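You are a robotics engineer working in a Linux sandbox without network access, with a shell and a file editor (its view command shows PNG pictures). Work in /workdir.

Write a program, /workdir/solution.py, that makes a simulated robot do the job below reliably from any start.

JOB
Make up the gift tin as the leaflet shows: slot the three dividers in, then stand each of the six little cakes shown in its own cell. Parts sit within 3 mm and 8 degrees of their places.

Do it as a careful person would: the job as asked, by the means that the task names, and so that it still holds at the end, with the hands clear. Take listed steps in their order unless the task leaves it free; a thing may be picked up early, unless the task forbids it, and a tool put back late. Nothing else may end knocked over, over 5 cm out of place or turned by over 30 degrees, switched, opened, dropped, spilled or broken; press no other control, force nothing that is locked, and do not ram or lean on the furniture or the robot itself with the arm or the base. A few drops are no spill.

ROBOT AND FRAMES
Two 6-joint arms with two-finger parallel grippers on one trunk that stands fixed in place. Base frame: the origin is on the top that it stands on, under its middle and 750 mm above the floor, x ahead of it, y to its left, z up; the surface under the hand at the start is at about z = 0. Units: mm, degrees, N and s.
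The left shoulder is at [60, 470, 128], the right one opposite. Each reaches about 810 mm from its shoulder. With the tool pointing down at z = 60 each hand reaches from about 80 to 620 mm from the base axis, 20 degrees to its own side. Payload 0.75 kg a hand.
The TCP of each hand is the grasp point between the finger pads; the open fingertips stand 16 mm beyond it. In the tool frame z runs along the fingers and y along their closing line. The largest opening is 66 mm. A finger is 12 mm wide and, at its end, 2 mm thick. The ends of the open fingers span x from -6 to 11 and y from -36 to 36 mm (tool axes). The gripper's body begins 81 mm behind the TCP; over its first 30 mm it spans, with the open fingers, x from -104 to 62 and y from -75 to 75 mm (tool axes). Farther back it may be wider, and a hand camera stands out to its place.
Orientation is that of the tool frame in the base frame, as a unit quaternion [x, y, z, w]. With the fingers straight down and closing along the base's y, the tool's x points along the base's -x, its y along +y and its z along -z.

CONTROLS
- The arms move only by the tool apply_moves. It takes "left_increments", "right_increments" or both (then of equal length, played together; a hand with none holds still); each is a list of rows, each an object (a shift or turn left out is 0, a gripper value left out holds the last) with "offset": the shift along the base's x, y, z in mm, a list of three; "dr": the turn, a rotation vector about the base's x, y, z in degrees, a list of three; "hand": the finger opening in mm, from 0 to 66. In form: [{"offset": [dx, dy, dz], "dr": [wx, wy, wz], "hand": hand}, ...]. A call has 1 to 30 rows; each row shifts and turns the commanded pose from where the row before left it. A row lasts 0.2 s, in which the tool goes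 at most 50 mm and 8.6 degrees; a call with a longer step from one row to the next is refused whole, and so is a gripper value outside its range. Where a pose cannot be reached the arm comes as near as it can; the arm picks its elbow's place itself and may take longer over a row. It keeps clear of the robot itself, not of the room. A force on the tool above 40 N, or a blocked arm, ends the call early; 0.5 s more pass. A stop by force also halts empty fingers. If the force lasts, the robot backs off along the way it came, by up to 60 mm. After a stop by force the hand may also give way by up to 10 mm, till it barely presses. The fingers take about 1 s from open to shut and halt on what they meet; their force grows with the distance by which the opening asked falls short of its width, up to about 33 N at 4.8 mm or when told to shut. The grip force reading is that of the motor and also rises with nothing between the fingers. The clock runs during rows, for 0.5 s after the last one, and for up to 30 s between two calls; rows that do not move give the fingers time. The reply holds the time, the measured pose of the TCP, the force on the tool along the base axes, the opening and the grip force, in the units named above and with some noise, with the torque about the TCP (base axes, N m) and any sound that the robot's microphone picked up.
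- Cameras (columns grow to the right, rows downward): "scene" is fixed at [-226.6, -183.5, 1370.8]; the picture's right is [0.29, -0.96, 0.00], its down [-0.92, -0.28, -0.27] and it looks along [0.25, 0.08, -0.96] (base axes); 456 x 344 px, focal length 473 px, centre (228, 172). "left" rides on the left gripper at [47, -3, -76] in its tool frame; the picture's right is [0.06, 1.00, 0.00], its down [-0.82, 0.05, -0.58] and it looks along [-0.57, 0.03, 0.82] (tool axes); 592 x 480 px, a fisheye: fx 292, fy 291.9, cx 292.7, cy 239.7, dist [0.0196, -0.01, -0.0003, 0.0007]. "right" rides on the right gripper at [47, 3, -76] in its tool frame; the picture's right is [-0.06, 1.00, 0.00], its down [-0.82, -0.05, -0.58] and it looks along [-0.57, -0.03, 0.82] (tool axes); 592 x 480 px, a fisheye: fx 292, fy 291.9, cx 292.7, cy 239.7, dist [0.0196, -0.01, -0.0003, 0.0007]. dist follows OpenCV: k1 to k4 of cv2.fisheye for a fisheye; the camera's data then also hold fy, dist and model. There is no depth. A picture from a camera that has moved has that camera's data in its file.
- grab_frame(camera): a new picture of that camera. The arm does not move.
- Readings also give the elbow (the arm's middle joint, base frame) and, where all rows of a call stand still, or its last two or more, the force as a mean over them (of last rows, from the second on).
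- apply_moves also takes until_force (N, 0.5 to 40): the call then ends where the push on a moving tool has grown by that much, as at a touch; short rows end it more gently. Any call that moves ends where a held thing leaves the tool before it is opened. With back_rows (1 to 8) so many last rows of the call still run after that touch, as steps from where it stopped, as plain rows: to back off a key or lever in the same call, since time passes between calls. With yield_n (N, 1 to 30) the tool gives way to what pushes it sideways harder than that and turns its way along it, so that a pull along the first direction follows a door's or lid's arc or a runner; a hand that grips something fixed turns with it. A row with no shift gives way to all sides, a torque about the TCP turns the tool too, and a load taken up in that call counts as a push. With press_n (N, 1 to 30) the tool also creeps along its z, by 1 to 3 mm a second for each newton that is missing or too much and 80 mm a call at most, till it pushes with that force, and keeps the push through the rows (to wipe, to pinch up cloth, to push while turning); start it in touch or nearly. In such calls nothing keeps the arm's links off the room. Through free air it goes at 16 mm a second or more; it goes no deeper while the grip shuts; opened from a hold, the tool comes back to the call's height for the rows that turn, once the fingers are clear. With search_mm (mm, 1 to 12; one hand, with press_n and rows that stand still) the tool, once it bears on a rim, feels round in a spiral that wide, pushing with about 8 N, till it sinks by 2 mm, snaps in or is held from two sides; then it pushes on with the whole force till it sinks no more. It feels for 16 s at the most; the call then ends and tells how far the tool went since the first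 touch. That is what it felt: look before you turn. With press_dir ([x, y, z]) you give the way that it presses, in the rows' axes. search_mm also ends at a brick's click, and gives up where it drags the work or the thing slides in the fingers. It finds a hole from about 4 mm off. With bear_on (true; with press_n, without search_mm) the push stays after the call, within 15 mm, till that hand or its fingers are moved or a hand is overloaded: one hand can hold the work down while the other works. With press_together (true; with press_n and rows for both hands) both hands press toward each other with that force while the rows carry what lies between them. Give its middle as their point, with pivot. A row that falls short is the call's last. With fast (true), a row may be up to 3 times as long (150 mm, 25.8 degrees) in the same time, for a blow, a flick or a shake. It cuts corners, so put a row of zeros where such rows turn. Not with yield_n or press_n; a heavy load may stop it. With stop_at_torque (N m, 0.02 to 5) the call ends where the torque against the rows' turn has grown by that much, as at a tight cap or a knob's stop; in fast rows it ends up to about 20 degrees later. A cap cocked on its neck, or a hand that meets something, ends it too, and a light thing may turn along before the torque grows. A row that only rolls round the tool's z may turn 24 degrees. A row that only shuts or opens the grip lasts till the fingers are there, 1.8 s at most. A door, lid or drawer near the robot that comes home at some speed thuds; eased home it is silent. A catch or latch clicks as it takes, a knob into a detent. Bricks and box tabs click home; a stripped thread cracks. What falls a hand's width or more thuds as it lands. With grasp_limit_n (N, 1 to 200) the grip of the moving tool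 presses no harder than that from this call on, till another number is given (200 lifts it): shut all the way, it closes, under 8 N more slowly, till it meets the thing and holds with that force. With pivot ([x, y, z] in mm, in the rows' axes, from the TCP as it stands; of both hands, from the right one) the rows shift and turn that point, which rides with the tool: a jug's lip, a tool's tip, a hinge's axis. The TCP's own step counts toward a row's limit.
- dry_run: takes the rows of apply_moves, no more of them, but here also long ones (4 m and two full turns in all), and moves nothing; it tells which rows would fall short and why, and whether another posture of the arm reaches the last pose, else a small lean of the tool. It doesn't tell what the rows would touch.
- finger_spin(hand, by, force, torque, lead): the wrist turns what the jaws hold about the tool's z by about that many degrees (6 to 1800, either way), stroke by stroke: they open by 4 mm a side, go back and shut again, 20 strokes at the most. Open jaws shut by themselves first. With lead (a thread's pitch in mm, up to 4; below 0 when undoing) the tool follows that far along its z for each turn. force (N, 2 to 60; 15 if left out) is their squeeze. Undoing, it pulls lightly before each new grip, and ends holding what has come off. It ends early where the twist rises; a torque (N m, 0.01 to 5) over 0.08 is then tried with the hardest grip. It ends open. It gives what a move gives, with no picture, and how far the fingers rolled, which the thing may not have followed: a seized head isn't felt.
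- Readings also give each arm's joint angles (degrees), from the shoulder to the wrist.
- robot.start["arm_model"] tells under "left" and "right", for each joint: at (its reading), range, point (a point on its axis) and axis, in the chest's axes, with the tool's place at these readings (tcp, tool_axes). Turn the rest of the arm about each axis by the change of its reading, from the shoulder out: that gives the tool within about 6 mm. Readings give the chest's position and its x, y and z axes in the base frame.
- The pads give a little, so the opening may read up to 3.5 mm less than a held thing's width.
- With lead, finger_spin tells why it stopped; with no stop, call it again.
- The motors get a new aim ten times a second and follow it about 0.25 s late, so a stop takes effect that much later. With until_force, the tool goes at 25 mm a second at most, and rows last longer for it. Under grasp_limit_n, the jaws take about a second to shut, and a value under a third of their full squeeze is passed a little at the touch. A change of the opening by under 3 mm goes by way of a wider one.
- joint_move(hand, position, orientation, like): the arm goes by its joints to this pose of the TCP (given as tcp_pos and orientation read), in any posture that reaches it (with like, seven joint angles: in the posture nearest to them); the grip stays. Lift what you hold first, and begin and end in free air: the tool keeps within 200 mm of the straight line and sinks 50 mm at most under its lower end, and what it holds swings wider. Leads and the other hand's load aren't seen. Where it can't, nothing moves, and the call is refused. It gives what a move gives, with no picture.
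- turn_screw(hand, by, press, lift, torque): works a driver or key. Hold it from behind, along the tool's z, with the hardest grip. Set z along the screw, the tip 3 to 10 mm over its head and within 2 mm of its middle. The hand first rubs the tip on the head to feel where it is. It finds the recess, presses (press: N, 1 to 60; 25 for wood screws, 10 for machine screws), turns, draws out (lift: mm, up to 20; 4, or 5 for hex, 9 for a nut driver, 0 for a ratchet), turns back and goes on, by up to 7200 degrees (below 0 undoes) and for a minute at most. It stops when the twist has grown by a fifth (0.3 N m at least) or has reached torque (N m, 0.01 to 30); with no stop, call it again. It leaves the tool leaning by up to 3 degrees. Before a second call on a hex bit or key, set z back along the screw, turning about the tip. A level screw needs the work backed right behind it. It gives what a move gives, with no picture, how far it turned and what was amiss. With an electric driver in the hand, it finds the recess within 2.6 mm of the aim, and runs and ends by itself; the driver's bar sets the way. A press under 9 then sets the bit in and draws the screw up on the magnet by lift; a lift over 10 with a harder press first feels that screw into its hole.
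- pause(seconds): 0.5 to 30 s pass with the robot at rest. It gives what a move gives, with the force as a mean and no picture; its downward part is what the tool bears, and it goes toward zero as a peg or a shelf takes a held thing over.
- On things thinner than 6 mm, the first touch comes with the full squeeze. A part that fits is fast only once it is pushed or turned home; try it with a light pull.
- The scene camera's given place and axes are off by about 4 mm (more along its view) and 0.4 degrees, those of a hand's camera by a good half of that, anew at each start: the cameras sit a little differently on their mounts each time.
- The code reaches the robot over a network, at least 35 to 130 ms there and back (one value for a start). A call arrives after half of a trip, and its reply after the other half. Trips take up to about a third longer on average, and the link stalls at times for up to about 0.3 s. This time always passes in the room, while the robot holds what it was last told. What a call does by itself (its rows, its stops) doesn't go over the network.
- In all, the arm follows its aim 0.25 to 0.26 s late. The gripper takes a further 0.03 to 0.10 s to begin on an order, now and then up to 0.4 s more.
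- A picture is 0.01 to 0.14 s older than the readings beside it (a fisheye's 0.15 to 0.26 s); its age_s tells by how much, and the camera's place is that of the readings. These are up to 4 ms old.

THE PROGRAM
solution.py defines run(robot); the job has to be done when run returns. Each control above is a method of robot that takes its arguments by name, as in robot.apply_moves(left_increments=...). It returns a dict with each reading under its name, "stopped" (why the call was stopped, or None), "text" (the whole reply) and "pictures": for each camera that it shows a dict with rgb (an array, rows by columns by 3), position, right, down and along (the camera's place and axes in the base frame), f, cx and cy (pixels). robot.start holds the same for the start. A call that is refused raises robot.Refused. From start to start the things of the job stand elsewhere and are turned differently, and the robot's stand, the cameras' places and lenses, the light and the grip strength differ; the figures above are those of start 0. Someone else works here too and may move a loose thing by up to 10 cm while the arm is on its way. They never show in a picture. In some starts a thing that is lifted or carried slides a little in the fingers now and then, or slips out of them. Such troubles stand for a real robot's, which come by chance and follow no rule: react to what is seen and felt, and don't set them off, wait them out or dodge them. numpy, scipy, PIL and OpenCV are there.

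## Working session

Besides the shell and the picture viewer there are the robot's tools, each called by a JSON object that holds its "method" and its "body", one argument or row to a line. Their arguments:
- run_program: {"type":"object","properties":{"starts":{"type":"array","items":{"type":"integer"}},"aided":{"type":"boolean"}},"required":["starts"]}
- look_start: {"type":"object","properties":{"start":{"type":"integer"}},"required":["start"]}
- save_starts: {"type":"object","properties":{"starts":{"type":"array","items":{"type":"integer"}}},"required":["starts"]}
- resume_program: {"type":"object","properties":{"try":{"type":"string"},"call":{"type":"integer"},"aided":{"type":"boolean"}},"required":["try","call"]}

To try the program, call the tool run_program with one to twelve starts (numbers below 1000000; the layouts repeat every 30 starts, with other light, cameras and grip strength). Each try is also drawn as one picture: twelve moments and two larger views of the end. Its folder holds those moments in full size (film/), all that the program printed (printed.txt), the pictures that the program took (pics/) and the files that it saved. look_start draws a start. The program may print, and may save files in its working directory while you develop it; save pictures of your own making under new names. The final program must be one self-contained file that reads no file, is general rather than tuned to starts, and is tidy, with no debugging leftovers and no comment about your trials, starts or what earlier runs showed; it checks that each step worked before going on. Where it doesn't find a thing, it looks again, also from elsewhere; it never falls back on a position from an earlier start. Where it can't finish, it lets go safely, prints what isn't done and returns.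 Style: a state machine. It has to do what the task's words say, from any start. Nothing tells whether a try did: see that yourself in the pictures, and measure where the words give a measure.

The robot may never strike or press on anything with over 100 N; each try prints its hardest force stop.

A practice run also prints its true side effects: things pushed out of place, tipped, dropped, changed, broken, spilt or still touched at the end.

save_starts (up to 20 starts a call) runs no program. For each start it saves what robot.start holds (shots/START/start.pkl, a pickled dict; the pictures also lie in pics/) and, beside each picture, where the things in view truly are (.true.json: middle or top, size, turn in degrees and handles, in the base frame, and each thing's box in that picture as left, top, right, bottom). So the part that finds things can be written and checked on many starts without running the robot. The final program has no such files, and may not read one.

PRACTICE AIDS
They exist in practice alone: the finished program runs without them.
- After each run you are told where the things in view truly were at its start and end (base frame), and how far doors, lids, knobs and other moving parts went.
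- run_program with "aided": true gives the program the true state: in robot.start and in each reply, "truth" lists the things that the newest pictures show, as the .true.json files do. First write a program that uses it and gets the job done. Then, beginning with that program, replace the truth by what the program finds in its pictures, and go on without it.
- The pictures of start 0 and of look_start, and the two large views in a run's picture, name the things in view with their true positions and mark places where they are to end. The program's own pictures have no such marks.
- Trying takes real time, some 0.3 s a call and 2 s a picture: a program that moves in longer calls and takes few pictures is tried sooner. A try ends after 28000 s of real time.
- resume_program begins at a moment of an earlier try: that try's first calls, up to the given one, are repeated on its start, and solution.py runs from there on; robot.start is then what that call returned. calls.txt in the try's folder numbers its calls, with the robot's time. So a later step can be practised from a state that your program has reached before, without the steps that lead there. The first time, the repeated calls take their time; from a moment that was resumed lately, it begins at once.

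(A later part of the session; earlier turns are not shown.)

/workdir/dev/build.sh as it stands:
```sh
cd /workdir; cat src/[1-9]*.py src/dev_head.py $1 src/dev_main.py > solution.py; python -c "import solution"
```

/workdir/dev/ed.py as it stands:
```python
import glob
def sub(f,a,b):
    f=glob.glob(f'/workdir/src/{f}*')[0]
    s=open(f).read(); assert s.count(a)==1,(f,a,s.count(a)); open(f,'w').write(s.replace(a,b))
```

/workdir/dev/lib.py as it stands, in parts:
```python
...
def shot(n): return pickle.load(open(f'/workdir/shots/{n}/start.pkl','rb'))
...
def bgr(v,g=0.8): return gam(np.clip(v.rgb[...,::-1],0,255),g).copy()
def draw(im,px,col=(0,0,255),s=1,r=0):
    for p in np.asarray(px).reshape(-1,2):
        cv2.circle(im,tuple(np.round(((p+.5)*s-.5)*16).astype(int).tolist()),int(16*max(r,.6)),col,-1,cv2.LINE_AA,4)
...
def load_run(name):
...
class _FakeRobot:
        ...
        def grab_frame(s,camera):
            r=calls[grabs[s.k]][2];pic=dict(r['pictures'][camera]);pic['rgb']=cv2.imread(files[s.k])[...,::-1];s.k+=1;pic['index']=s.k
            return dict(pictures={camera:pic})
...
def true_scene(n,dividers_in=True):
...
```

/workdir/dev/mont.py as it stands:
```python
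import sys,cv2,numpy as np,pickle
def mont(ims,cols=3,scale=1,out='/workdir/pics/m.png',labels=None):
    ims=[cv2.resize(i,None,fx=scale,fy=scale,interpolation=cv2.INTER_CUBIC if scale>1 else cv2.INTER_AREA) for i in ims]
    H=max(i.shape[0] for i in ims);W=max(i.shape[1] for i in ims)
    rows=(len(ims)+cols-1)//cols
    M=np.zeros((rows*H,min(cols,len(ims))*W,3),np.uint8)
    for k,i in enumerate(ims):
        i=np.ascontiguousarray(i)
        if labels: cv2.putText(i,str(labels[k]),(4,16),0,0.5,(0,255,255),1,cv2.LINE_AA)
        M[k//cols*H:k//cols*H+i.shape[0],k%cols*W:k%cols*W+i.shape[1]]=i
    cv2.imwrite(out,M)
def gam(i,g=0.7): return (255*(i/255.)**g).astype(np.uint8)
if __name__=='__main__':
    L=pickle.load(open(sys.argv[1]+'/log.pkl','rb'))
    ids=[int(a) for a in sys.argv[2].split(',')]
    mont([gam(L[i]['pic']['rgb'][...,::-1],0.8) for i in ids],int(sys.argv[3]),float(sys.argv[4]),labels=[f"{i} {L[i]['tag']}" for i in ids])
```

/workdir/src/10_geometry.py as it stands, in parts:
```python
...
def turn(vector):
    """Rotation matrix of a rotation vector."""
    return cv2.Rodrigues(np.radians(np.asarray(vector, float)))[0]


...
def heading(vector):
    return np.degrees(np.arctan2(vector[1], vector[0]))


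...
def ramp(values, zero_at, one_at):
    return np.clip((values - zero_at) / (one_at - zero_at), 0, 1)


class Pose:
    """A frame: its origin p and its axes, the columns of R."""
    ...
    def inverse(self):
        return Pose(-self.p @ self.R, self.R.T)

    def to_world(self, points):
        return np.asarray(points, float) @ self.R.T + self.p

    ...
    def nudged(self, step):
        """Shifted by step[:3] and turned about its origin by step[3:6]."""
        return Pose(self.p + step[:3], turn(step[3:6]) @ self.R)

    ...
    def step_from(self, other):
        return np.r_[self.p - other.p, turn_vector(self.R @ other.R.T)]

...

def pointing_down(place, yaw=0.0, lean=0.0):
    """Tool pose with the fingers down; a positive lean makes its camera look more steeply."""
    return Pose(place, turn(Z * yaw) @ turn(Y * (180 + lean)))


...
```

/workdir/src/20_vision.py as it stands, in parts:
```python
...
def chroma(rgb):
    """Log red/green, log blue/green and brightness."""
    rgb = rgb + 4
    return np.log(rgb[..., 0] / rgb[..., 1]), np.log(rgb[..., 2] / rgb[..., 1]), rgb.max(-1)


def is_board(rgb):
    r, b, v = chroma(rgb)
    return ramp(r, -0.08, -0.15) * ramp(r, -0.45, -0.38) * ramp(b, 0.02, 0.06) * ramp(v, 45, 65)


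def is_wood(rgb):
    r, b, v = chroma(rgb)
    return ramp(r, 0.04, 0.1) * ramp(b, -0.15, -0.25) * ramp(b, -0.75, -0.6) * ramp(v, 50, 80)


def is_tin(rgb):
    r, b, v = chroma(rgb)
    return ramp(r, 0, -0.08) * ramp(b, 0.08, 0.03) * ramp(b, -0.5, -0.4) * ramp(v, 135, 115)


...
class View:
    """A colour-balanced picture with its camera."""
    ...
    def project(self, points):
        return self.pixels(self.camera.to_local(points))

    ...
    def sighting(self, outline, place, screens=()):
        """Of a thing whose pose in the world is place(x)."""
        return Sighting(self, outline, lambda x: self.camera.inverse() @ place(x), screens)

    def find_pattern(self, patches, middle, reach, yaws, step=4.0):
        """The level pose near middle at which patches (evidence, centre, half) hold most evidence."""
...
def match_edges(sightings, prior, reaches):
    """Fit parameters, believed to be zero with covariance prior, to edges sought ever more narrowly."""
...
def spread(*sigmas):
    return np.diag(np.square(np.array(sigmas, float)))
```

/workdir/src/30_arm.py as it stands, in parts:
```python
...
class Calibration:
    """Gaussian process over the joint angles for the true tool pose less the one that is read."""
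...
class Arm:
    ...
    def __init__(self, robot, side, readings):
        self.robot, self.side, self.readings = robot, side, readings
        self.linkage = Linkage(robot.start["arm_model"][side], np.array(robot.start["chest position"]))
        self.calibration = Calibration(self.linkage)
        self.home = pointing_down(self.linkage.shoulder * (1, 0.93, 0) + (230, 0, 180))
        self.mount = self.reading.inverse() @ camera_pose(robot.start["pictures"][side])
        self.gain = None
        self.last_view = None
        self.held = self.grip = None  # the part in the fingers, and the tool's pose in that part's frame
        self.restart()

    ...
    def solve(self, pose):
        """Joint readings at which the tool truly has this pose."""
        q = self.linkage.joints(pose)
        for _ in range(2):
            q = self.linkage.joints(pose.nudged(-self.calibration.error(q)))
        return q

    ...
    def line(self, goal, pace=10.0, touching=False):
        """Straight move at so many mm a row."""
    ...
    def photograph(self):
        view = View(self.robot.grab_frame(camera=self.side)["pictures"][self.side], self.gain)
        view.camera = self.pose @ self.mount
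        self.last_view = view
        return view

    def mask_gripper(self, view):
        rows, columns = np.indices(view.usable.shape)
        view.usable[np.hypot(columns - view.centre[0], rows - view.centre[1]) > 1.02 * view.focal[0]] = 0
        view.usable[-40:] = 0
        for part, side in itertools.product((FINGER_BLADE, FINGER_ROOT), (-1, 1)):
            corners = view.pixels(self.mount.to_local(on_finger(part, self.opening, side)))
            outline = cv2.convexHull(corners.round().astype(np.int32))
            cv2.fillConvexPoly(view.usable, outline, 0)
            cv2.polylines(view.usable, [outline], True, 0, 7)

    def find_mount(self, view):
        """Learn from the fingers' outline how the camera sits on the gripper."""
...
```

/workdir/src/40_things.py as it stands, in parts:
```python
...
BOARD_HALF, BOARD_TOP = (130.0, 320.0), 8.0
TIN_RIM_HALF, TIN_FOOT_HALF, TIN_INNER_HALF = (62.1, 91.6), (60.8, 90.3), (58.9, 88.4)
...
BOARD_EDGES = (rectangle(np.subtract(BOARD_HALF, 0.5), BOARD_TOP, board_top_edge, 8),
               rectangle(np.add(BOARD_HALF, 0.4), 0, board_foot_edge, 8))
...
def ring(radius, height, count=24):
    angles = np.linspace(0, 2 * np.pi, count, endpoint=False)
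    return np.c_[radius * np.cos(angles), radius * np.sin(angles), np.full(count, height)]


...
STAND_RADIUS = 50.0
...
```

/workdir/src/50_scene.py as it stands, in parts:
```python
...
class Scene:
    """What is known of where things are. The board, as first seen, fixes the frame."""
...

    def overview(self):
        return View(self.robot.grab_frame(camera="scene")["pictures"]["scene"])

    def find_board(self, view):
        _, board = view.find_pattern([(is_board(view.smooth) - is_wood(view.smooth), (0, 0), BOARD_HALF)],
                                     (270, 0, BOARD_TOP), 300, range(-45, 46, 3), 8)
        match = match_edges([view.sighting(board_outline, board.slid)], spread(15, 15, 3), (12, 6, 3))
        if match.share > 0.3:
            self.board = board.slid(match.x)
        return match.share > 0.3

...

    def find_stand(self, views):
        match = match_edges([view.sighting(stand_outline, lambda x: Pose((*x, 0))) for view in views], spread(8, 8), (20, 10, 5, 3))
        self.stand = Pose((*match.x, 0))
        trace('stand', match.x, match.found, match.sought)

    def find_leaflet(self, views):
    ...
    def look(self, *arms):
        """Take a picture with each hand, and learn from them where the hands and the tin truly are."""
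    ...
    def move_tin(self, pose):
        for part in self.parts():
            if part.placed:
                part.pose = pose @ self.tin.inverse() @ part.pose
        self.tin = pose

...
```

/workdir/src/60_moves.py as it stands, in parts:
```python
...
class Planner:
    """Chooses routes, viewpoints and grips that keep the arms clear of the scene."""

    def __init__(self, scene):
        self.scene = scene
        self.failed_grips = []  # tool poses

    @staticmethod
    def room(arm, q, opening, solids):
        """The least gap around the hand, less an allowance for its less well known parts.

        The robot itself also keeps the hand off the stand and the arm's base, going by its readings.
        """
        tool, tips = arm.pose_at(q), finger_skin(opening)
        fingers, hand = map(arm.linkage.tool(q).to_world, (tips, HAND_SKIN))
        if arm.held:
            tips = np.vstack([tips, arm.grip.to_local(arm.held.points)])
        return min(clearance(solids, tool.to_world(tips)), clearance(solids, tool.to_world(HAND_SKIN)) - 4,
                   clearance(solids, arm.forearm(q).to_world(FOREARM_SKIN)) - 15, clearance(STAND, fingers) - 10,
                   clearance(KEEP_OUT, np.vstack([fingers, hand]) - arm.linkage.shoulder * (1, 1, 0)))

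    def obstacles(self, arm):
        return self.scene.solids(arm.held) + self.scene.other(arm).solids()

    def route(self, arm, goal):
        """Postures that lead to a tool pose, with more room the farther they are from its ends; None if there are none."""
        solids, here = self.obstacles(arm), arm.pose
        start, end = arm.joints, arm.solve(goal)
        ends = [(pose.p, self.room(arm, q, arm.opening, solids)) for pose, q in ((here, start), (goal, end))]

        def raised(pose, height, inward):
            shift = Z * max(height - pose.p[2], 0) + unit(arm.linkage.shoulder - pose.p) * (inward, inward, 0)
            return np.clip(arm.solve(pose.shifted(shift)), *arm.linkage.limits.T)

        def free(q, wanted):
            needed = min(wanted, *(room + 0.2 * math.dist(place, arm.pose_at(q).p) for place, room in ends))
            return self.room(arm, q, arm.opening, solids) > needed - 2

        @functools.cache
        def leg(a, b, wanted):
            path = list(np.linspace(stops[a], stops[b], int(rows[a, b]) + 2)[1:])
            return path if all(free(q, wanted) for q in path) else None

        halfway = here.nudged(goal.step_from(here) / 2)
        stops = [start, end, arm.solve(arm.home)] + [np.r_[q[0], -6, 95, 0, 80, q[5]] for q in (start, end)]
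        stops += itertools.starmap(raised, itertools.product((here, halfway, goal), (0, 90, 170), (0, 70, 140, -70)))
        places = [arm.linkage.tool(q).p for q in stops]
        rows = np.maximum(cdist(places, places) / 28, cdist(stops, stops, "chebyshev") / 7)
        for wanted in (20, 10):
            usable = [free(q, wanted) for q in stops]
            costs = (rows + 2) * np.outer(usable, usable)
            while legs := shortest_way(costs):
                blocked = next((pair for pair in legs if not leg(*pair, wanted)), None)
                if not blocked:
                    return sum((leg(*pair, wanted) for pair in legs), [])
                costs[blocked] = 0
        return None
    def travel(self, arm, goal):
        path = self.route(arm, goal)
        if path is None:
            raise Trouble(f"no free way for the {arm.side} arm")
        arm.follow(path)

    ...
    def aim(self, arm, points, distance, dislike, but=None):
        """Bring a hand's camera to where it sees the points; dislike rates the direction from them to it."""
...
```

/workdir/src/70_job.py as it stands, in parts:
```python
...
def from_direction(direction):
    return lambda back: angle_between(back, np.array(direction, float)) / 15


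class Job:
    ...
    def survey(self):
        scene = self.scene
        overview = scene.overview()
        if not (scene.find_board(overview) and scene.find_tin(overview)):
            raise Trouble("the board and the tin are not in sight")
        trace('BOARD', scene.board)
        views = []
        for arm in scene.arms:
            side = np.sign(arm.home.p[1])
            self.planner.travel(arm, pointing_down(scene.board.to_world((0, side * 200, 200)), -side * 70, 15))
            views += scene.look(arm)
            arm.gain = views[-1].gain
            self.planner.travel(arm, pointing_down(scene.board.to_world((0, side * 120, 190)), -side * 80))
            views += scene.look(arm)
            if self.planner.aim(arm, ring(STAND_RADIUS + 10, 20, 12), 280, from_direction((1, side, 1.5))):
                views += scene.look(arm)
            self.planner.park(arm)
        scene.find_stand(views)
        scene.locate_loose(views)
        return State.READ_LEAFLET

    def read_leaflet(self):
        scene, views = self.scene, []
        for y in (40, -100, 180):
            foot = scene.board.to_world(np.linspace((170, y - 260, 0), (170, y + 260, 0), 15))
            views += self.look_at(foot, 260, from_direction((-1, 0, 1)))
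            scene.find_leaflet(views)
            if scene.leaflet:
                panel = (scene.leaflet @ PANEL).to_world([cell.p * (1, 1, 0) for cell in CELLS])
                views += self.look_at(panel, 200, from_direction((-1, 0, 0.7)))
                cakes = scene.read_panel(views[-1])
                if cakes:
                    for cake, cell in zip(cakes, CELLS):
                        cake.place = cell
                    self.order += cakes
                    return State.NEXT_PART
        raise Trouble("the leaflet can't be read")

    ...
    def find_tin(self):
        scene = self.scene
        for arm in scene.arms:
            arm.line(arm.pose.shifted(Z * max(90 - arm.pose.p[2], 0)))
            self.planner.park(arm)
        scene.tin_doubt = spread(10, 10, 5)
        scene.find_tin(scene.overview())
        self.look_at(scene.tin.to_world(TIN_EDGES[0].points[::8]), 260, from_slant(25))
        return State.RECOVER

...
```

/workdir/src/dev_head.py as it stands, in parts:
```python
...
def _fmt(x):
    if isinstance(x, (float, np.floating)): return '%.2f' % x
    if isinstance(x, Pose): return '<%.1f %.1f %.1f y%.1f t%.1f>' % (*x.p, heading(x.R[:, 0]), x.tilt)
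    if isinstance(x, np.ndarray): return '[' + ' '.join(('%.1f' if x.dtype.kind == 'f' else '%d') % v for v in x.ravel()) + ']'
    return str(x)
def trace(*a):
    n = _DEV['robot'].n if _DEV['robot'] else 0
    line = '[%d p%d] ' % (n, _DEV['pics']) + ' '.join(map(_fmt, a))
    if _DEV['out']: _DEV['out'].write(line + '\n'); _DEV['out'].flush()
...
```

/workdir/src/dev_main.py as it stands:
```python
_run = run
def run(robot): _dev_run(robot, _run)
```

View /workdir/runs/041_start17/film.png

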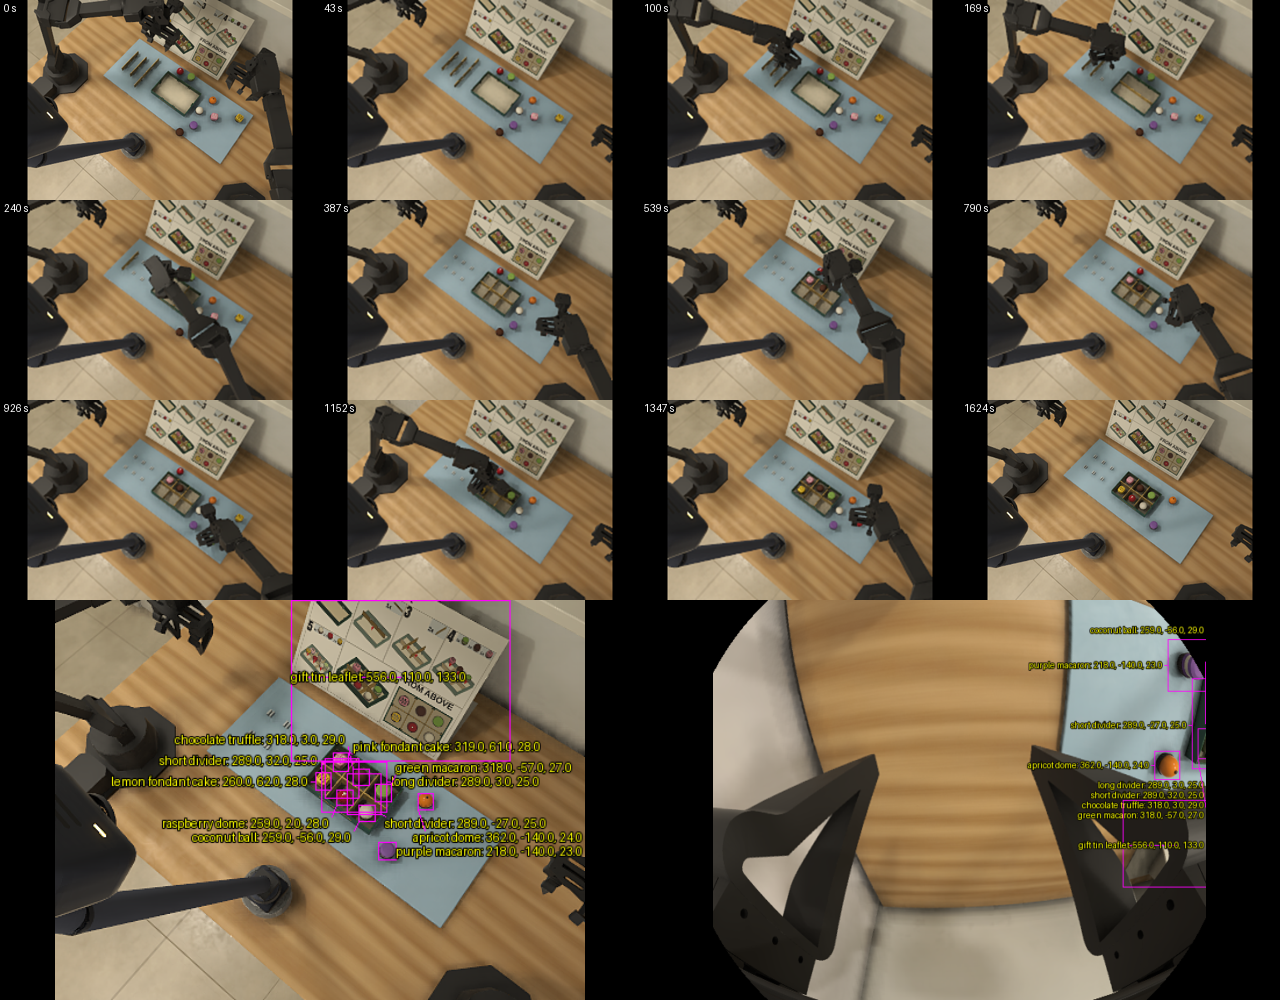

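```bash
cd /workdir && cat dev/lib.py; cat > /tmp/t.py <<'E'
exec(open("/workdir/dev/lib.py").read())
sc=true_scene(2);pl=Planner(sc)
for arm in sc.arms:
    side=np.sign(arm.home.p[1])
    for p,lean in (((190,120,260),25),((190,150,250),25),((200,150,250),20),((200,100,240),20)):
        goal=pointing_down(np.array(p)*(1,side,1),0,lean)
        step=goal.step_from(arm.home)
        qs=[arm.solve(arm.home.nudged(step*t)) for t in np.linspace(0,1,10)]
        print(arm.side,arm.home.p,p,lean,qs[-1],min(map(arm.linkage.margin,qs)),min(pl.room(arm,q,66,pl.obstacles(arm)) for q in qs),(goal@arm.mount).p)
E
python /tmp/t.py
```

```text
import glob,pickle,sys,json,time
sys.path.insert(0,'/workdir/dev')
from mont import mont,gam
for _f in sorted(glob.glob('/workdir/src/[1-9]*.py'))+['/workdir/src/dev_head.py']:
    exec(compile(open(_f).read(),_f,'exec'))
def shot(n): return pickle.load(open(f'/workdir/shots/{n}/start.pkl','rb'))
def shot_truth(n):
    T={}
    for f in glob.glob(f'/workdir/shots/{n}/pics/*.true.json'):
        d=json.load(open(f))
        for t in (d if isinstance(d,list) else d['things']):
            if 'size' in t: T[t['name']+(str(round(t['centre'][1])) if 'short' in t['name'] else '')]=t
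    return T
def bgr(v,g=0.8): return gam(np.clip(v.rgb[...,::-1],0,255),g).copy()
def draw(im,px,col=(0,0,255),s=1,r=0):
    for p in np.asarray(px).reshape(-1,2):
        cv2.circle(im,tuple(np.round(((p+.5)*s-.5)*16).astype(int).tolist()),int(16*max(r,.6)),col,-1,cv2.LINE_AA,4)
def poly(im,px,col=(0,0,255),s=1,closed=True):
    cv2.polylines(im,[np.round(((np.asarray(px).reshape(-1,2)+.5)*s-.5)*16).astype(np.int32)],closed,col,1,cv2.LINE_AA,4)
def up(im,s): return cv2.resize(im,None,fx=s,fy=s,interpolation=cv2.INTER_CUBIC)
def load_run(name):
    run=glob.glob('/workdir/runs/'+name)[0]
    calls,views=pickle.load(open(run+'/calls.pkl','rb'))
    files=[f for f in sorted(glob.glob(run+'/pics/*.png'),key=lambda f:int(f.split('/')[-1].split('_')[0])) if not f.split('/')[-1].startswith('000')]
    grabs=[(i,c) for i,c in enumerate(calls) if c[0]=='grab_frame']
    V={}
    for k,((i,c),f) in enumerate(zip(grabs,files),1):
        cam=c[1]['camera']
        assert f.endswith(cam+'.png'),(f,cam)
        if k in views: V[k]=(f,c,i,cam,views[k])
    class L(dict):
        def __missing__(s,k):
            f,c,i,cam,(p,R,us,gain)=V[k]
            pic=dict(c[2]['pictures'][cam]);pic['rgb']=cv2.imread(f)[...,::-1];pic['index']=None
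            v=View(pic,gain);v.gain=gain;v.rgb=(pic['rgb']*gain).astype(np.float32);v.smooth=cv2.GaussianBlur(v.rgb,(0,0),.8);v.camera=Pose(p,R);v.index=k;v.side=cam;v.call=i;v.truth=c[2].get('truth')
            v.usable=np.unpackbits(us)[:v.usable.size].reshape(v.usable.shape)
            s[k]=v;return v
    return calls,L()
class _FakeRobot:
    def __init__(s): s.start=shot(0)
def scene_at(name,V,k):
    """Scene as known right after picture k."""
    sn=pickle.load(open(glob.glob('/workdir/runs/'+name)[0]+'/snaps.pkl','rb'))[k]
    P=lambda p:p and Pose(*p)
    sc=Scene(_FakeRobot())
    sc.board,sc.tin,sc.leaflet,sc.stand=[P(sn[a]) for a in('board','tin','leaflet','stand')]
    for part,(p,pl) in zip(sc.dividers+sc.cakes,sn['parts']): part.pose,part.placed=P(p),pl
    V[k].screens=[Solid(P(p),h,r) for p,h,r in sn['screens']]
    sc.tool,sc.grip,sc.opening,sc.held=P(sn['tool']),P(sn['grip']),sn['opening'],sn['held']
    sc.by={p.name:p for p in sc.dividers+sc.cakes}
    return sc
def tagged(name,tag):
    import re
    for l in open(glob.glob('/workdir/runs/'+name)[0]+'/trace.txt'):
        m=re.match(r'\[\d+ p(\d+)\] +(?:%s) (\w+ \w+)'%tag,l)
        if m: yield int(m[1]),m[2]
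def cake_crop(v,pose,shape=None,mm=28,px=160,g=.8):
    c=v.project(pose.p).astype(int);d=math.dist(v.camera.p,pose.p);h=int(mm*292/d);s=px/h
    im=up(cv2.copyMakeBorder(bgr(v,g),200,200,200,200,cv2.BORDER_CONSTANT)[c[1]-h+200:c[1]+h+200,c[0]-h+200:c[0]+h+200],s)
    for P in ((shape,CUP) if shape is not None else ()):
        poly(im,cv2.convexHull((v.project(pose.to_world(P))-c+h).astype(np.float32)),s=s)
    return im
def truth_upto(calls,i):
    T={}
    for c in calls[:i+1]:
        if isinstance(c[2],dict):
            for t in c[2].get('truth') or []:
                if 'size' in t: T[t['name']]=t
    return T
def replay(name):
    """Re-run all looks of a run with the present code; yields (scene, arms, views, calls, call index)."""
    run=glob.glob('/workdir/runs/'+name)[0]
    calls,_=pickle.load(open(run+'/calls.pkl','rb'));S=pickle.load(open(run+'/snaps.pkl','rb'))
    files=[f for f in sorted(glob.glob(run+'/pics/*.png'),key=lambda f:int(f.split('/')[-1].split('_')[0])) if not f.split('/')[-1].startswith('000')]
    grabs=[i for i,c in enumerate(calls) if c[0]=='grab_frame']
    class R:
        start=calls[0][2];k=0
        def grab_frame(s,camera):
            r=calls[grabs[s.k]][2];pic=dict(r['pictures'][camera]);pic['rgb']=cv2.imread(files[s.k])[...,::-1];s.k+=1;pic['index']=s.k
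            return dict(pictures={camera:pic})
    rob=R();sc=Scene(rob);P=lambda p:p and Pose(*p);sc.by={p.name:p for p in sc.dividers+sc.cakes}
    side=lambda k:calls[grabs[k-1]][1]['camera']
    while rob.k<len(grabs):
        k=rob.k+1;i=grabs[k-1]
        last=[c for c in calls[:i] if c[0]!='grab_frame' and isinstance(c[2],dict)][-1]
        sc.arms[0].readings.update(last[2])
        if side(k)=='scene':
            v=sc.overview()
            if not sc.board: sc.find_board(v);sc.find_tin(v)
            continue
        arm=sc.arms[side(k)=='right']
        if k not in S:
            if k<=2: arm.find_mount(arm.photograph());continue
            rob.k+=1;continue
        arms=[arm]+[sc.other(arm)]*(k<len(grabs) and grabs[k]==i+1 and side(k+1)==sc.other(arm).side)
        sn=S[k];sc.leaflet,sc.stand=P(sn['leaflet']),P(sn['stand'])
        for part,(p,pl) in zip(sc.dividers+sc.cakes,sn['parts']): part.pose,part.placed=P(p),pl
        views=sc.look(*arms)
        if arm.gain is None: arm.gain=views[0].gain
        sc.grip=P(sn['grip']);sc.old_tin=P(sn['tin'])
        _DEV['views'].clear()
        yield sc,arms,views,calls,i
def state_at(name,call):
    """Scene and arms as they were after that call (calibration replayed)."""
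    calls,_=pickle.load(open(glob.glob('/workdir/runs/'+name)[0]+'/calls.pkl','rb'))
    last=max(i for i,c in enumerate(calls[:call+1]) if c[0]=='grab_frame')
    for sc,arms,views,calls,i in replay(name):
        if i+len(arms)-1>=last: break
    sc.arms[0].readings.update([c for c in calls[:call+1] if c[0]!='grab_frame' and isinstance(c[2],dict)][-1][2])
    for c,cell in zip(('pink fondant','chocolate truffle','green macaron','lemon fondant','raspberry dome','coconut ball'),CELLS): sc.by[c].place=cell
    return sc
def why_room(arm,q,opening,solids):
    t=arm.pose_at(q);P=dict(tips=t.to_world(finger_skin(opening)),hand=t.to_world(HAND_SKIN),fore=arm.forearm(q).to_world(FOREARM_SKIN))
    if arm.held: P['load']=t.to_world(arm.grip.to_local(arm.held.points))
    d,k,s=min(((s.distance(p).min()-dict(hand=4,fore=15).get(k,0),k,s) for k,p in P.items() for s in solids),key=first)
    return '%.0f %s %s %s'%(d,k,_fmt(s.pose.p),tuple(np.round(s.half).astype(int).tolist()))
ORDER=('pink fondant','chocolate truffle','green macaron','lemon fondant','raspberry dome','coconut ball')
def true_scene(n,dividers_in=True):
    class R: start=shot(n)
    sc=Scene(R());T=shot_truth(n);sc.by={p.name:p for p in sc.cakes}
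    P=lambda t,z=None,dy=0:Pose((*t['centre'][:2],t['centre'][2] if z is None else z),turn(Z*(t['yaw']+dy)))
    sc.board=P(T['blue pastry board'],0,90);sc.tin=P(T['gift tin'],0,90)
    sc.leaflet=P(T['gift tin leaflet'],0,90)@Pose(X*-96)
    for c in sc.cakes:
        t=T.get(c.name) or T.get(c.name+' cake')
        if t: c.pose=P(t,16+8*(t['foot_top_z'][0]>4),90);c.true_tilt=t['tilt']
    for c,cell in zip(ORDER,CELLS): sc.by[c].place=cell
    for k,d in enumerate(sc.dividers):
        d.pose=sc.tin@Pose((0,165+50*k,21))
        if dividers_in:
            sc.clips[d]=Solid(d.pose.shifted(-Z*21),(d.length/2,7,18));d.pose=sc.tin@d.place;d.placed=True
    for a in sc.arms: set_arm(a,a.solve(a.home))
    return sc
def set_arm(a,q):
    t=a.linkage.tool(q);a.readings.update({a.side+'_joint angles':np.insert(q,2,0),a.side+'_tcp_pos':t.p,a.side+'_orientation':Rotation.from_matrix(t.R).as_quat()})
def runs(*pats):
    return [f.split('/')[-2] for p in pats for f in sorted(glob.glob('/workdir/runs/'+p+'*/snaps.pkl'))]
left [290.   437.19 180.  ] (190, 120, 260) 25 [ 58.51  10.23  74.34  22.24 107.79  63.07] 12.20625133888457 43.878464360615 [179.47 117.59 348.1 ]
left [290.   437.19 180.  ] (190, 150, 250) 25 [ 56.18   4.99  83.22  21.35 105.27  59.41] 14.725028530419593 43.99316028832072 [179.47 147.59 338.1 ]
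left [290.   437.19 180.  ] (200, 150, 250) 20 [ 56.94   4.38  82.72  17.15 103.52  59.42] 16.47732714346691 42.74443856827827 [181.84 147.59 336.85]
left [290.   437.19 180.  ] (200, 100, 240) 20 [ 60.63  12.97  73.05  17.85 103.44  63.36] 16.557702252064345 43.02798768638468 [181.84  97.59 326.85]
right [ 290.   -437.01  180.  ] (190, 120, 260) 25 [ 58.5   10.19  74.38  22.24 107.79  63.06] 12.205531699409988 44.07141622319966 [ 179.53 -116.14  349.39]
right [ 290.   -437.01  180.  ] (190, 150, 250) 25 [ 56.17   4.95  83.25  21.34 105.28  59.39] 14.71995961106066 44.17478216239806 [ 179.53 -146.14  339.39]
right [ 290.   -437.01  180.  ] (200, 150, 250) 20 [ 56.93   4.34  82.76  17.14 103.53  59.41] 16.473270832106664 42.92623264941744 [ 181.78 -146.14  338.14]
right [ 290.   -437.01  180.  ] (200, 100, 240) 20 [ 60.61  12.94  73.09  17.84 103.44  63.34] 16.560579567268164 43.21893927622443 [181.78 -96.14 328.14]
```

```bash
cd /workdir && cp -r src /workdir/dev/src_bak_041 && cd dev && cat > e.py <<'E'
from ed import sub
import re,glob
f=glob.glob('/workdir/src/50*')[0];s=open(f).read()
a=s.index('    def overview(self):');b=s.index('    def find_stand(')
s=s[:a]+'''    @staticmethod
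    def board_in(view, askew, reaches):
        """The board's pose by a view whose camera may be askew by about so many degrees, or None."""
        patch = is_board(view.smooth) - is_wood(view.smooth), (0, 0), BOARD_HALF
        _, board = view.find_pattern([patch], (270, 0, BOARD_TOP), 300, range(-45, 46, 3), 8)
        prior = spread(15, 15, 4 * askew, askew, askew, 3)
        match = match_edges([view.sighting(board_outline, board.nudged)], prior, reaches)
        return board.nudged(match.x) if match.share > 0.3 else None

    def overviews(self):
        """Views of the board, for as long as more are wanted: by the fixed camera, then by each hand.

        If it is the hands that find the board, only their cameras' places are trusted, not their axes.
        """
        view = View(self.robot.grab_frame(camera="scene")["pictures"]["scene"])
        self.board = self.board or self.board_in(view, 0.001, (12, 6, 3))
        if self.board:
            yield view
        views = [arm.overlook() for arm in self.arms]
        boards = [self.board_in(view, 4, (45, 25, 12, 6, 3)) for view in views]
        if all(boards):
            eyes = [board.inverse() @ view.camera for board, view in zip(boards, views)]
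            self.board = self.board or between(*(view.camera for view in views)) @ between(*eyes).inverse()
            for view, eye in zip(views, eyes):
                view.camera = self.board @ eye
                yield view

    def find_tin(self):
        """Empty or filled, the tin is a gap in the blue of the board with a green rim."""
        for view in self.overviews():
            blue, green = is_board(view.smooth), is_tin(view.smooth) * ramp(chroma(view.smooth)[0], -0.12, -0.2)
            patches = [(evidence, (0, 0), np.add(TIN_RIM_HALF, wider))
                       for evidence, wider in ((-2.5 * green, -10), (3 * green - blue, 2), (blue, 16))]
            score, tin = view.find_pattern(patches, self.board.p + Z * 22, 130, range(-90, 90, 3), 3)
            trace('TIN', float(score), tin)
            if score > 0.4:
                self.move_tin(tin)
                self.tin_doubt = spread(4, 4, 3)
                return True
        return False

'''+s[b:]
open(f,'w').write(s)
sub('10','''def pointing_down(''','''def between(one, two):
    """The level frame on the table midway between two poses, with its x toward the second."""
    return Pose((one.p + two.p) * (0.5, 0.5, 0), turn(Z * heading(two.p - one.p)))


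def pointing_down(''')
sub('30','''    def mask_gripper(self, view):''','''    def overlook(self):
        """From home, go and take a picture from high over the table."""
        self.line(pointing_down(self.home.p * (0.7, 0.5, 1.4), lean=20), 25)
        self.mask_gripper(self.photograph())
        self.line(self.home, 25)
        return self.last_view

    def mask_gripper(self, view):''')
sub('70','''        overview = scene.overview()
        if not (scene.find_board(overview) and scene.find_tin(overview)):''','''        if not scene.find_tin():''')
sub('70','scene.find_tin(scene.overview())','scene.find_tin()')
sub('70','''            scene.find_leaflet(views)
            if scene.leaflet:''','''            if views:
                scene.find_leaflet(views)
            if scene.leaflet:''')
E
python e.py && cd .. && cat > src/dev_blind.py <<'E'
_vi2 = View.__init__
def _blind(s, picture, gain=None):
    if picture.get('dist') is None:
        picture = dict(picture, rgb=np.full_like(np.asarray(picture['rgb']), 60))
    _vi2(s, picture, gain)
View.__init__ = _blind
E
sh dev/build.sh src/dev_blind.py; python - <<'E'
exec(open("/workdir/dev/lib.py").read())
print(shot(0)['pictures']['scene'].keys())
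print(set((shot(n)['left_gripper_width'],shot(n)['right_gripper_width']) for n in range(40)))
E
```

```text
dict_keys(['position', 'right', 'down', 'along', 'f', 'cx', 'cy', 'age_s', 'rgb'])
{(65.9, 65.9), (66.1, 66.1), (66.0, 66.0)}
```

{"method": "run_program", "body": {
  "starts": [5,21],
  "aided": true
}}

```text
start 5: the program ran to its end; ended at 774 s after 347 calls; force stops 0; side effects: none; picture: runs/042_start5/film.png
truly, at the start (base frame, mm): long divider middle [190.0, 170.0, 21.0], turned -180.0 degrees; short divider middle [190.0, 220.0, 21.0], turned -180.0 degrees; short divider middle [190.0, 270.0, 21.0], turned -180.0 degrees; pink fondant cake middle [293.0, -46.0, 24.0], turned 119.0 degrees; chocolate truffle middle [295.0, 29.0, 25.0], turned 20.0 degrees; green macaron middle [262.0, -206.0, 23.0], turned 81.0 degrees; lemon fondant cake middle [204.0, -200.0, 24.0], turned -158.0 degrees; raspberry dome middle [69.0, -104.0, 24.0], turned 87.0 degrees; coconut ball middle [190.0, -272.0, 25.0], turned 99.0 degrees; apricot dome middle [262.0, -140.0, 24.0], turned 72.0 degrees; gift tin leaflet middle [457.0, 64.0, 133.0], turned -87.0 degrees; gift tin middle [190.0, 5.0, 22.0], turned -90.0 degrees; blue pastry board middle [190.0, 5.0, 9.0], turned -90.0 degrees; purple macaron middle [118.0, -140.0, 23.0], turned 90.0 degrees
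truly, at the end (base frame, mm): long divider middle [190.0, 5.0, 25.0], turned 90.0 degrees; short divider middle [190.0, -24.0, 25.0], turned 180.0 degrees; short divider middle [190.0, 35.0, 25.0], turned 180.0 degrees; pink fondant cake middle [220.0, 64.0, 28.0], turned 89.0 degrees; chocolate truffle middle [219.0, 4.0, 29.0], turned 19.0 degrees; green macaron middle [218.0, -54.0, 27.0], turned -10.0 degrees; lemon fondant cake middle [160.0, 66.0, 28.0], turned -92.0 degrees; raspberry dome middle [162.0, 6.0, 28.0], turned 86.0 degrees; coconut ball middle [161.0, -54.0, 29.0], turned 123.0 degrees; apricot dome middle [262.0, -140.0, 24.0], turned 72.0 degrees; purple macaron middle [118.0, -140.0, 23.0], turned 90.0 degrees; gift tin leaflet middle [457.0, 64.0, 133.0], turned -87.0 degrees
truly, parts that move: light switch rocker turns from -7 (shut) to 7 (open) degrees: 7 at the start, 7 to 7 on the way, 7 at the end
The gift tin is made up.

start 21: the program ran to its end; ended at 330 s after 209 calls; force stops 0; side effects: none; picture: runs/042_start21/film.png
truly, at the start (base frame, mm): long divider middle [290.0, 170.0, 21.0], turned -180.0 degrees; short divider middle [290.0, 220.0, 21.0], turned -180.0 degrees; short divider middle [290.0, 270.0, 21.0], turned -180.0 degrees; pink fondant cake middle [128.0, -4.0, 16.0], turned 126.0 degrees; chocolate truffle middle [290.0, -140.0, 25.0], turned 81.0 degrees; green macaron middle [362.0, -206.0, 23.0], turned 81.0 degrees; lemon fondant cake middle [362.0, -272.0, 24.0], turned 90.0 degrees; raspberry dome middle [149.0, -169.0, 20.0], turned -96.0 degrees; coconut ball middle [311.0, -202.0, 25.0], turned 8.0 degrees; apricot dome middle [362.0, -140.0, 24.0], turned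 72.0 degrees; gift tin middle [290.0, 5.0, 22.0], turned -90.0 degrees; purple macaron middle [218.0, -140.0, 23.0], turned 90.0 degrees; blue pastry board middle [290.0, 5.0, 9.0], turned -90.0 degrees; gift tin leaflet middle [556.0, 35.0, 133.0], turned -95.0 degrees
truly, at the end (base frame, mm): long divider middle [290.0, 170.0, 21.0], turned -180.0 degrees; short divider middle [290.0, 220.0, 21.0], turned -180.0 degrees; short divider middle [290.0, 270.0, 21.0], turned -180.0 degrees; pink fondant cake middle [128.0, -4.0, 16.0], turned 126.0 degrees; chocolate truffle middle [290.0, -140.0, 25.0], turned 81.0 degrees; green macaron middle [362.0, -206.0, 23.0], turned 81.0 degrees; lemon fondant cake middle [362.0, -272.0, 24.0], turned 90.0 degrees; raspberry dome middle [149.0, -169.0, 20.0], turned -96.0 degrees; coconut ball middle [311.0, -202.0, 25.0], turned 8.0 degrees; apricot dome middle [362.0, -140.0, 24.0], turned 72.0 degrees; purple macaron middle [218.0, -140.0, 23.0], turned 90.0 degrees
survey: the board and the tin are not in sight
survey: the board and the tin are not in sight
survey: the board and the tin are not in sight
survey: the board and the tin are not in sight
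survey: the board and the tin are not in sight
survey: the board and the tin are not in sight
survey: the board and the tin are not in sight
survey: the board and the tin are not in sight
survey: the board and the tin are not in sight
survey: the board and the tin are not in sight
survey: the board and the tin are not in sight
survey: the board and the tin are not in sight
survey: the board and the tin are not in sight
survey: the board and the tin are not in sight
survey: the board and the tin are not in sight
survey: the board and the tin are not in sight
survey: the board and the tin are not in sight
survey: the board and the tin are not in sight
survey: the board and the tin are not in sight
Not done: long divider, short divider, short divider, the cakes
```

```bash
cd /workdir && head -30 runs/042_start5/trace.txt | cut -c1-200; head -14 runs/042_start21/trace.txt | cut -c1-200; cat > dev/t_over.py <<'E'
exec(open("/workdir/dev/lib.py").read())
ims=[]
for name in sys.argv[1:]:
    calls,V=load_run(name)
    for k in (4,5):
        v=V[k];sc=Scene(_FakeRobot());arm=sc.arms[v.side=='right'];arm.find_mount(V[k-3]);arm.mask_gripper(v)
        patch = is_board(v.smooth) - is_wood(v.smooth), (0, 0), BOARD_HALF
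        _, b = v.find_pattern([patch], (270, 0, BOARD_TOP), 300, range(-45, 46, 3), 8)
        m = match_edges([v.sighting(board_outline, b.nudged)], spread(15,15,16,4,4,3), (45,25,12,6,3))
        print(name,k,_fmt(b),m.x,m.found,m.sought,v.gain,_fmt(Scene.board_in(v,4,(45,25,12,6,3))))
        im=bgr(v);draw(im,v.project(b.to_world(BOARD_EDGES[0].points)));draw(im,v.project(b.nudged(m.x).to_world(BOARD_EDGES[0].points)),(0,255,0));ims.append(im)
mont(ims,2)
E
python dev/t_over.py 042_start5 042_start21
```

```text
[0 p0] {'OPENBLAS_NUM_THREADS': '1', 'OMP_NUM_THREADS': '1'}
[0 p0] STATE PREPARE None
[4 p2] STATE SURVEY None
[11 p5] TIN 0.45 <189.7 1.8 0.0 y0.0 t0.0>
[11 p5] BOARD <190.3 2.4 0.0 y-0.1 t0.0>
[13 p6] look l [0.4 0.4 -0.3 -1.2 -1.6 0.4 -0.0 1.1 -1.2] [55 283] [63 343]
[15 p7] look l [0.5 -0.1 0.1 1.0 0.4 -0.3 0.1 -0.0 0.1] [104 251] [127 293]
[15 p7]  aim left [-0.0 0.0 20.0] 7.36 <82.0 76.5 190.2 y45.0 t145.0> True
[17 p8] look l [0.1 -0.1 0.0 1.1 0.5 -1.0 0.2 -0.1 0.4] [59 108] [72 124]
[21 p9] look r [0.1 -0.2 0.1 1.4 1.2 1.4 -0.0 -2.7 -1.1] [98 235] [124 265]
[23 p10] look r [0.0 0.0 0.0 -0.9 -0.2 0.2 0.0 -0.1 0.0] [98 222] [131 303]
[23 p10]  aim right [-0.0 0.0 20.0] 7.34 <78.2 -76.1 189.2 y-45.0 t145.0> True
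[25 p11] look r [-0.0 0.0 -0.0 1.4 -0.3 -0.3 0.0 -0.1 -0.0] [33 65] [72 124]
[27 p11] stand [0.0 -2.5] [0 14 25 0 14 28] [0 14 28 0 14 28]
[27 p11]   divider [2.7 -0.3 0.9 0.1 0.2 0.0] [124 149 129 89] [129 160 160 118]
[27 p11]  locate long divider None -> <190.8 167.1 21.9 y179.9 t0.2> 1.92
[27 p11]   divider [2.3 -0.4 1.9 -0.7 -0.2 0.2] [110 61] [120 120]
[27 p11]   divider [0.4 -0.3 0.4 0.4 -0.0 0.3] [106] [120]
[27 p11]  locate short divider None -> <190.6 217.2 22.9 y179.9 t0.7> 1.58
[27 p11]   divider [0.4 -0.3 0.4 0.4 -0.0 0.3] [106] [120]
[27 p11]  locate short divider None -> <190.8 267.7 21.4 y179.9 t0.4> 1.96
[27 p11]   outline [-0.0 -0.1 0.2 0.1 -3.6 -2.7] [122 121 110] [131 132 130]
[27 p11]   outline [-0.1 1.5 0.2 -0.0 -3.6 -2.7] [123 121 110] [131 132 130]
[27 p11]   cake pink fondant 3 0.983/0
[27 p11]  locate pink fondant None -> <293.1 -49.2 24.5 y25.8 t0.0> 1.40
[27 p11]   outline [-0.5 0.5 0.0 -1.3 -2.8 -2.2] [113 129 115] [130 130 115]
[27 p11]   outline [1.5 2.5 0.0 -1.3 -2.8 -2.2] [115 129 115] [130 130 115]
[27 p11]   cake lemon fondant 3 0.985/0
[27 p11]  locate lemon fondant None -> <203.5 -202.8 24.1 y-68.5 t0.0> 1.41
[27 p11]   outline [0.5 0.0 -0.0 0.0 -2.0 -1.1] [76 81 72 71] [108 110 109 112]
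[0 p0] {'OPENBLAS_NUM_THREADS': '1', 'OMP_NUM_THREADS': '1'}
[0 p0] STATE PREPARE None
[4 p2] STATE SURVEY None
[11 p5] TIN 0.18 <281.4 46.9 0.0 y72.0 t0.0>
[11 p5] TIN 0.13 <275.5 -73.3 0.0 y-9.0 t0.0>
[11 p5] TROUBLE the board and the tin are not in sight
[11 p5] STATE PREPARE None
[15 p7] STATE SURVEY None
[16 p8] TIN 0.00 <278.4 130.9 0.0 y-90.0 t0.0>
[22 p10] TIN 0.18 <281.4 46.9 0.0 y72.0 t0.0>
[22 p10] TIN 0.13 <274.6 -73.2 0.0 y-12.0 t0.0>
[22 p10] TROUBLE the board and the tin are not in sight
[22 p10] STATE PREPARE None
[26 p12] STATE SURVEY None
042_start5 4 <194.0 12.0 0.0 y0.0 t0.0> [ 3.16 -1.03 -2.41  0.82 -0.63  1.14] [107] [122] [0.87 1.   1.1 ] <197.2 11.0 -2.4 y1.1 t1.0>
042_start5 5 <161.1 14.3 0.0 y3.0 t0.0> [10.4  -4.5   6.47  1.02  1.92 -1.38] [78] [110] [0.75 0.85 0.94] <171.5 9.8 6.5 y1.6 t2.2>
042_start21 4 <298.0 -4.0 0.0 y0.0 t0.0> [ 0.31  6.01 -4.43  0.01 -1.37  1.01] [127] [134] [1.05 1.19 1.3 ] <298.3 2.0 -4.4 y1.0 t1.4>
042_start21 5 <282.6 11.4 0.0 y-3.0 t0.0> [-1.68 -6.44  3.18  1.96  2.85 -0.44] [112] [125] [1.   1.13 1.23] <280.9 4.9 3.2 y-3.4 t3.5>
```

View /workdir/pics/m.png

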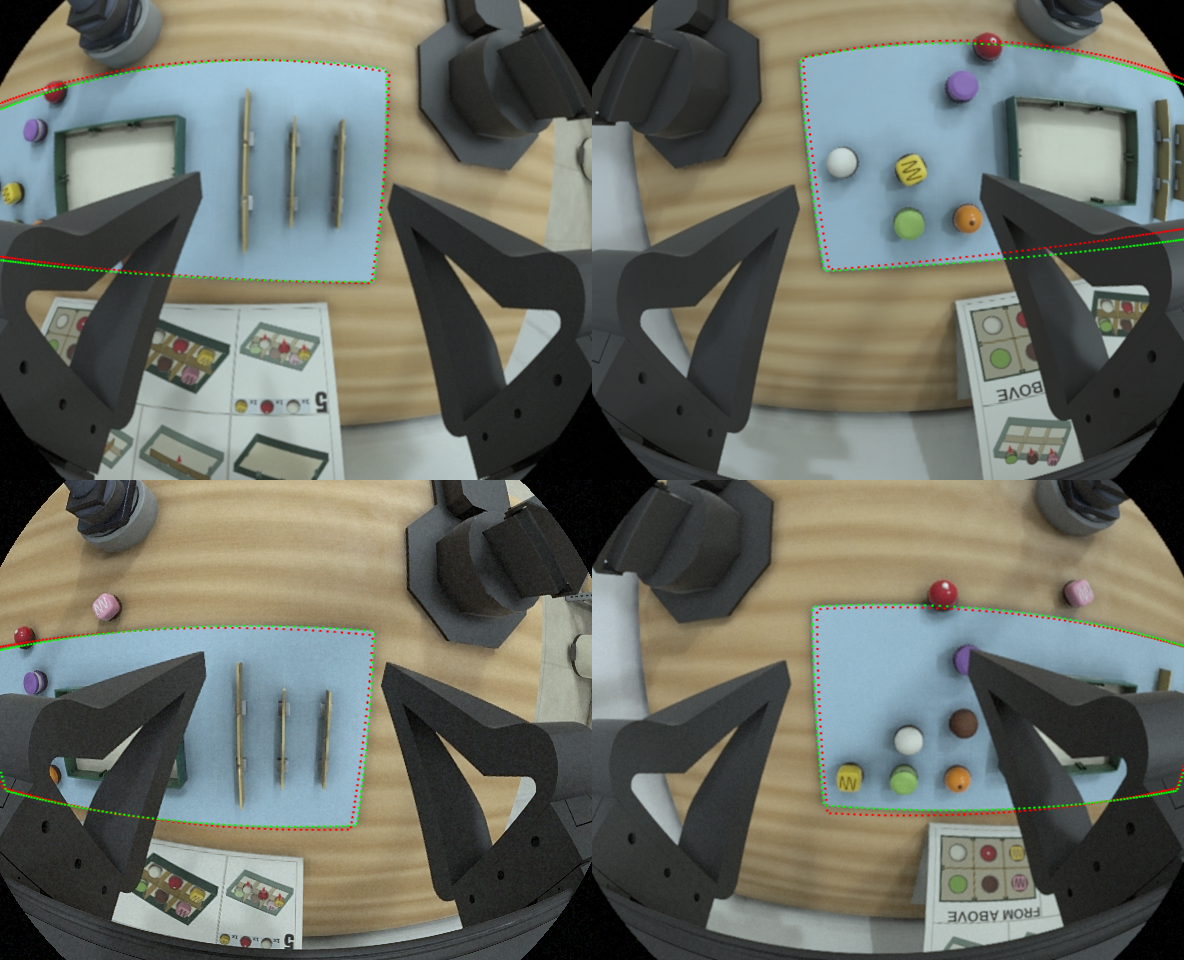

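```bash
cd /workdir/dev && cat > e.py <<'E'
from ed import sub
sub('30','''        self.line(pointing_down(self.home.p * (0.7, 0.5, 1.4), lean=20), 25)
''','''        self.line(pointing_down((250, self.sign * 230, 230), -self.sign * 75, 10), 25)
''')
sub('30','''        self.calibration = Calibration(self.linkage)
''','''        self.sign = np.sign(self.linkage.shoulder[1])  # of y on its side
        self.calibration = Calibration(self.linkage)
''')
sub('70','''            side = np.sign(arm.home.p[1])
            self.planner.travel(arm, pointing_down(scene.board.to_world((0, side * 200, 200)), -side * 70, 15))
            views += scene.look(arm)
            arm.gain = views[-1].gain
            self.planner.travel(arm, pointing_down(scene.board.to_world((0, side * 120, 190)), -side * 80))
            views += scene.look(arm)
            if self.planner.aim(arm, ring(STAND_RADIUS + 10, 20, 12), 280, from_direction((1, side, 1.5))):
''','''            self.planner.travel(arm, pointing_down(scene.board.to_world((0, arm.sign * 200, 200)), -arm.sign * 70, 15))
            views += scene.look(arm)
            arm.gain = views[-1].gain
            self.planner.travel(arm, pointing_down(scene.board.to_world((0, arm.sign * 120, 190)), -arm.sign * 80))
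            views += scene.look(arm)
            if self.planner.aim(arm, ring(STAND_RADIUS + 10, 20, 12), 280, from_direction((1, arm.sign, 1.5))):
''')
E
python e.py && cd .. && sh dev/build.sh src/dev_blind.py; cat src/[1-9]*.py | grep -v "trace(" | awk 'length>120' | wc -l;  grep -nv "trace(" src/[1-9]*.py | awk '{l=$0; sub(/^[^:]*:[0-9]*:/,"",l); if (length(l)>120) print}'
```

```text
24
src/20_vision.py:198:                mean = ndimage.uniform_filter(self.sample(pixels, evidence * self.usable), np.array(half) // step * 2 + 1)
src/20_vision.py:250:        return (self.information[block] - share @ self.information[rest])[:, block], self.pull[block] - share @ self.pull[rest]
src/20_vision.py:263:        return [((sighting.view.pixels(sighting.place(guess).to_world(seen[:, :3])) - seen[:, 3:5]) * seen[:, 5:7]).sum(1)
src/20_vision.py:289:                              & ~hidden([*view.screens, *sighting.screens], view.camera.p, view.camera.to_world(points)))
src/40_things.py:57:    return [straight_edges([(side * STAND_RADIUS + Z * 8, side * STAND_RADIUS + Z * 36, side) for side in sides], stand_edge, 2)]
src/40_things.py:85:                             + [(side * SHEET_HALF, side * SHEET_HALF + X * 120, side) for side in (-Y, Y)], paper_edge, 4)
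src/45_parts.py:84:    return [(radius * math.cos(angle), centre + radius * math.sin(angle)) for angle in np.radians(range(lowest, 91, 13))]
src/45_parts.py:133:        self.before_cakes = hidden([solid for solid in screens if solid.half is CAKE_BODY.half], view.camera.p, 2 * grid - view.camera.p)
src/45_parts.py:186:        whole = ndimage.grey_opening(np.maximum(icing, np.where(crop.cluttered, is_brown(crop.rgb), is_cup(crop.rgb))), 2)
src/45_parts.py:256:        return max((1.4, pose), *(self.fit_outline(views, start, screens, 0.2, (7, 4, 3)) for start in starts), key=first)[1]
src/45_parts.py:260:        quality, pose = max((self.fit(crops, Pose(start.p).spun(yaw), supports) for yaw in (0, 45)[:1 + self.square]), key=first)
src/45_parts.py:266:            fits += [self.fit(crops, guess, supports, free=True) for guess in [pose] + [Pose(start.p, R) for R in tipped]]
src/45_parts.py:305:        """Tool poses in the cake's frame, and by how many degrees they miss closing on its sides or on top and bottom."""
src/50_scene.py:13:        self.dividers = [Divider("long divider", 176, LONG_SLOT)] + [Divider("short divider", 117, slot) for slot in SHORT_SLOTS]
src/50_scene.py:25:        leaflets = [self.leaflet] if self.leaflet else [self.board @ Pose((BOARD_HALF[0], y, 0)) for y in (-400, 0, 400)]
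src/50_scene.py:87:        match = match_edges([view.sighting(stand_outline, lambda x: Pose((*x, 0))) for view in views], spread(8, 8), (20, 10, 5, 3))
src/50_scene.py:95:        match = match_edges([view.sighting(lambda eye: [SHEET_EDGES], lambda x: foot.slid(x) @ SHEET) for view in views],
src/50_scene.py:147:            arm.calibration.learn(arm.joints, information, pull + information @ (true.step_from(arm.reading) - match.x[block]))
src/60_moves.py:48:        """Postures that lead to a tool pose, with more room the farther they are from its ends; None if there are none."""
src/60_moves.py:97:        for yaw, lean, off_axis, farther in itertools.product(range(0, 360, 15), (25, 10, -5, -20, -35, -50), (8, 22), (1, 1.3)):
src/60_moves.py:104:                options.append((dislike(back) + 10 * (1 - framed.mean()) + 2 * farther + np.abs(q - here).max() / 200, tool))
src/60_moves.py:131:        posture = 2 * ramp(margin, 15, 0) + 3 * arm.linkage.stretch(postures[0]) + np.abs(postures[0][[3, 5]]).sum() / 200
src/60_moves.py:167:        cost, goal = cheapest(plan.goals, lambda goal: strain(plan.arm, frame @ goal @ plan.grip, part.handling.release), limit)
src/60_moves.py:217:            return [(cost + 20 * (pose.tilt > 125), place.spun(-heading(pose.R[:, 2])) @ pose) for pose in held_level(grip)
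```

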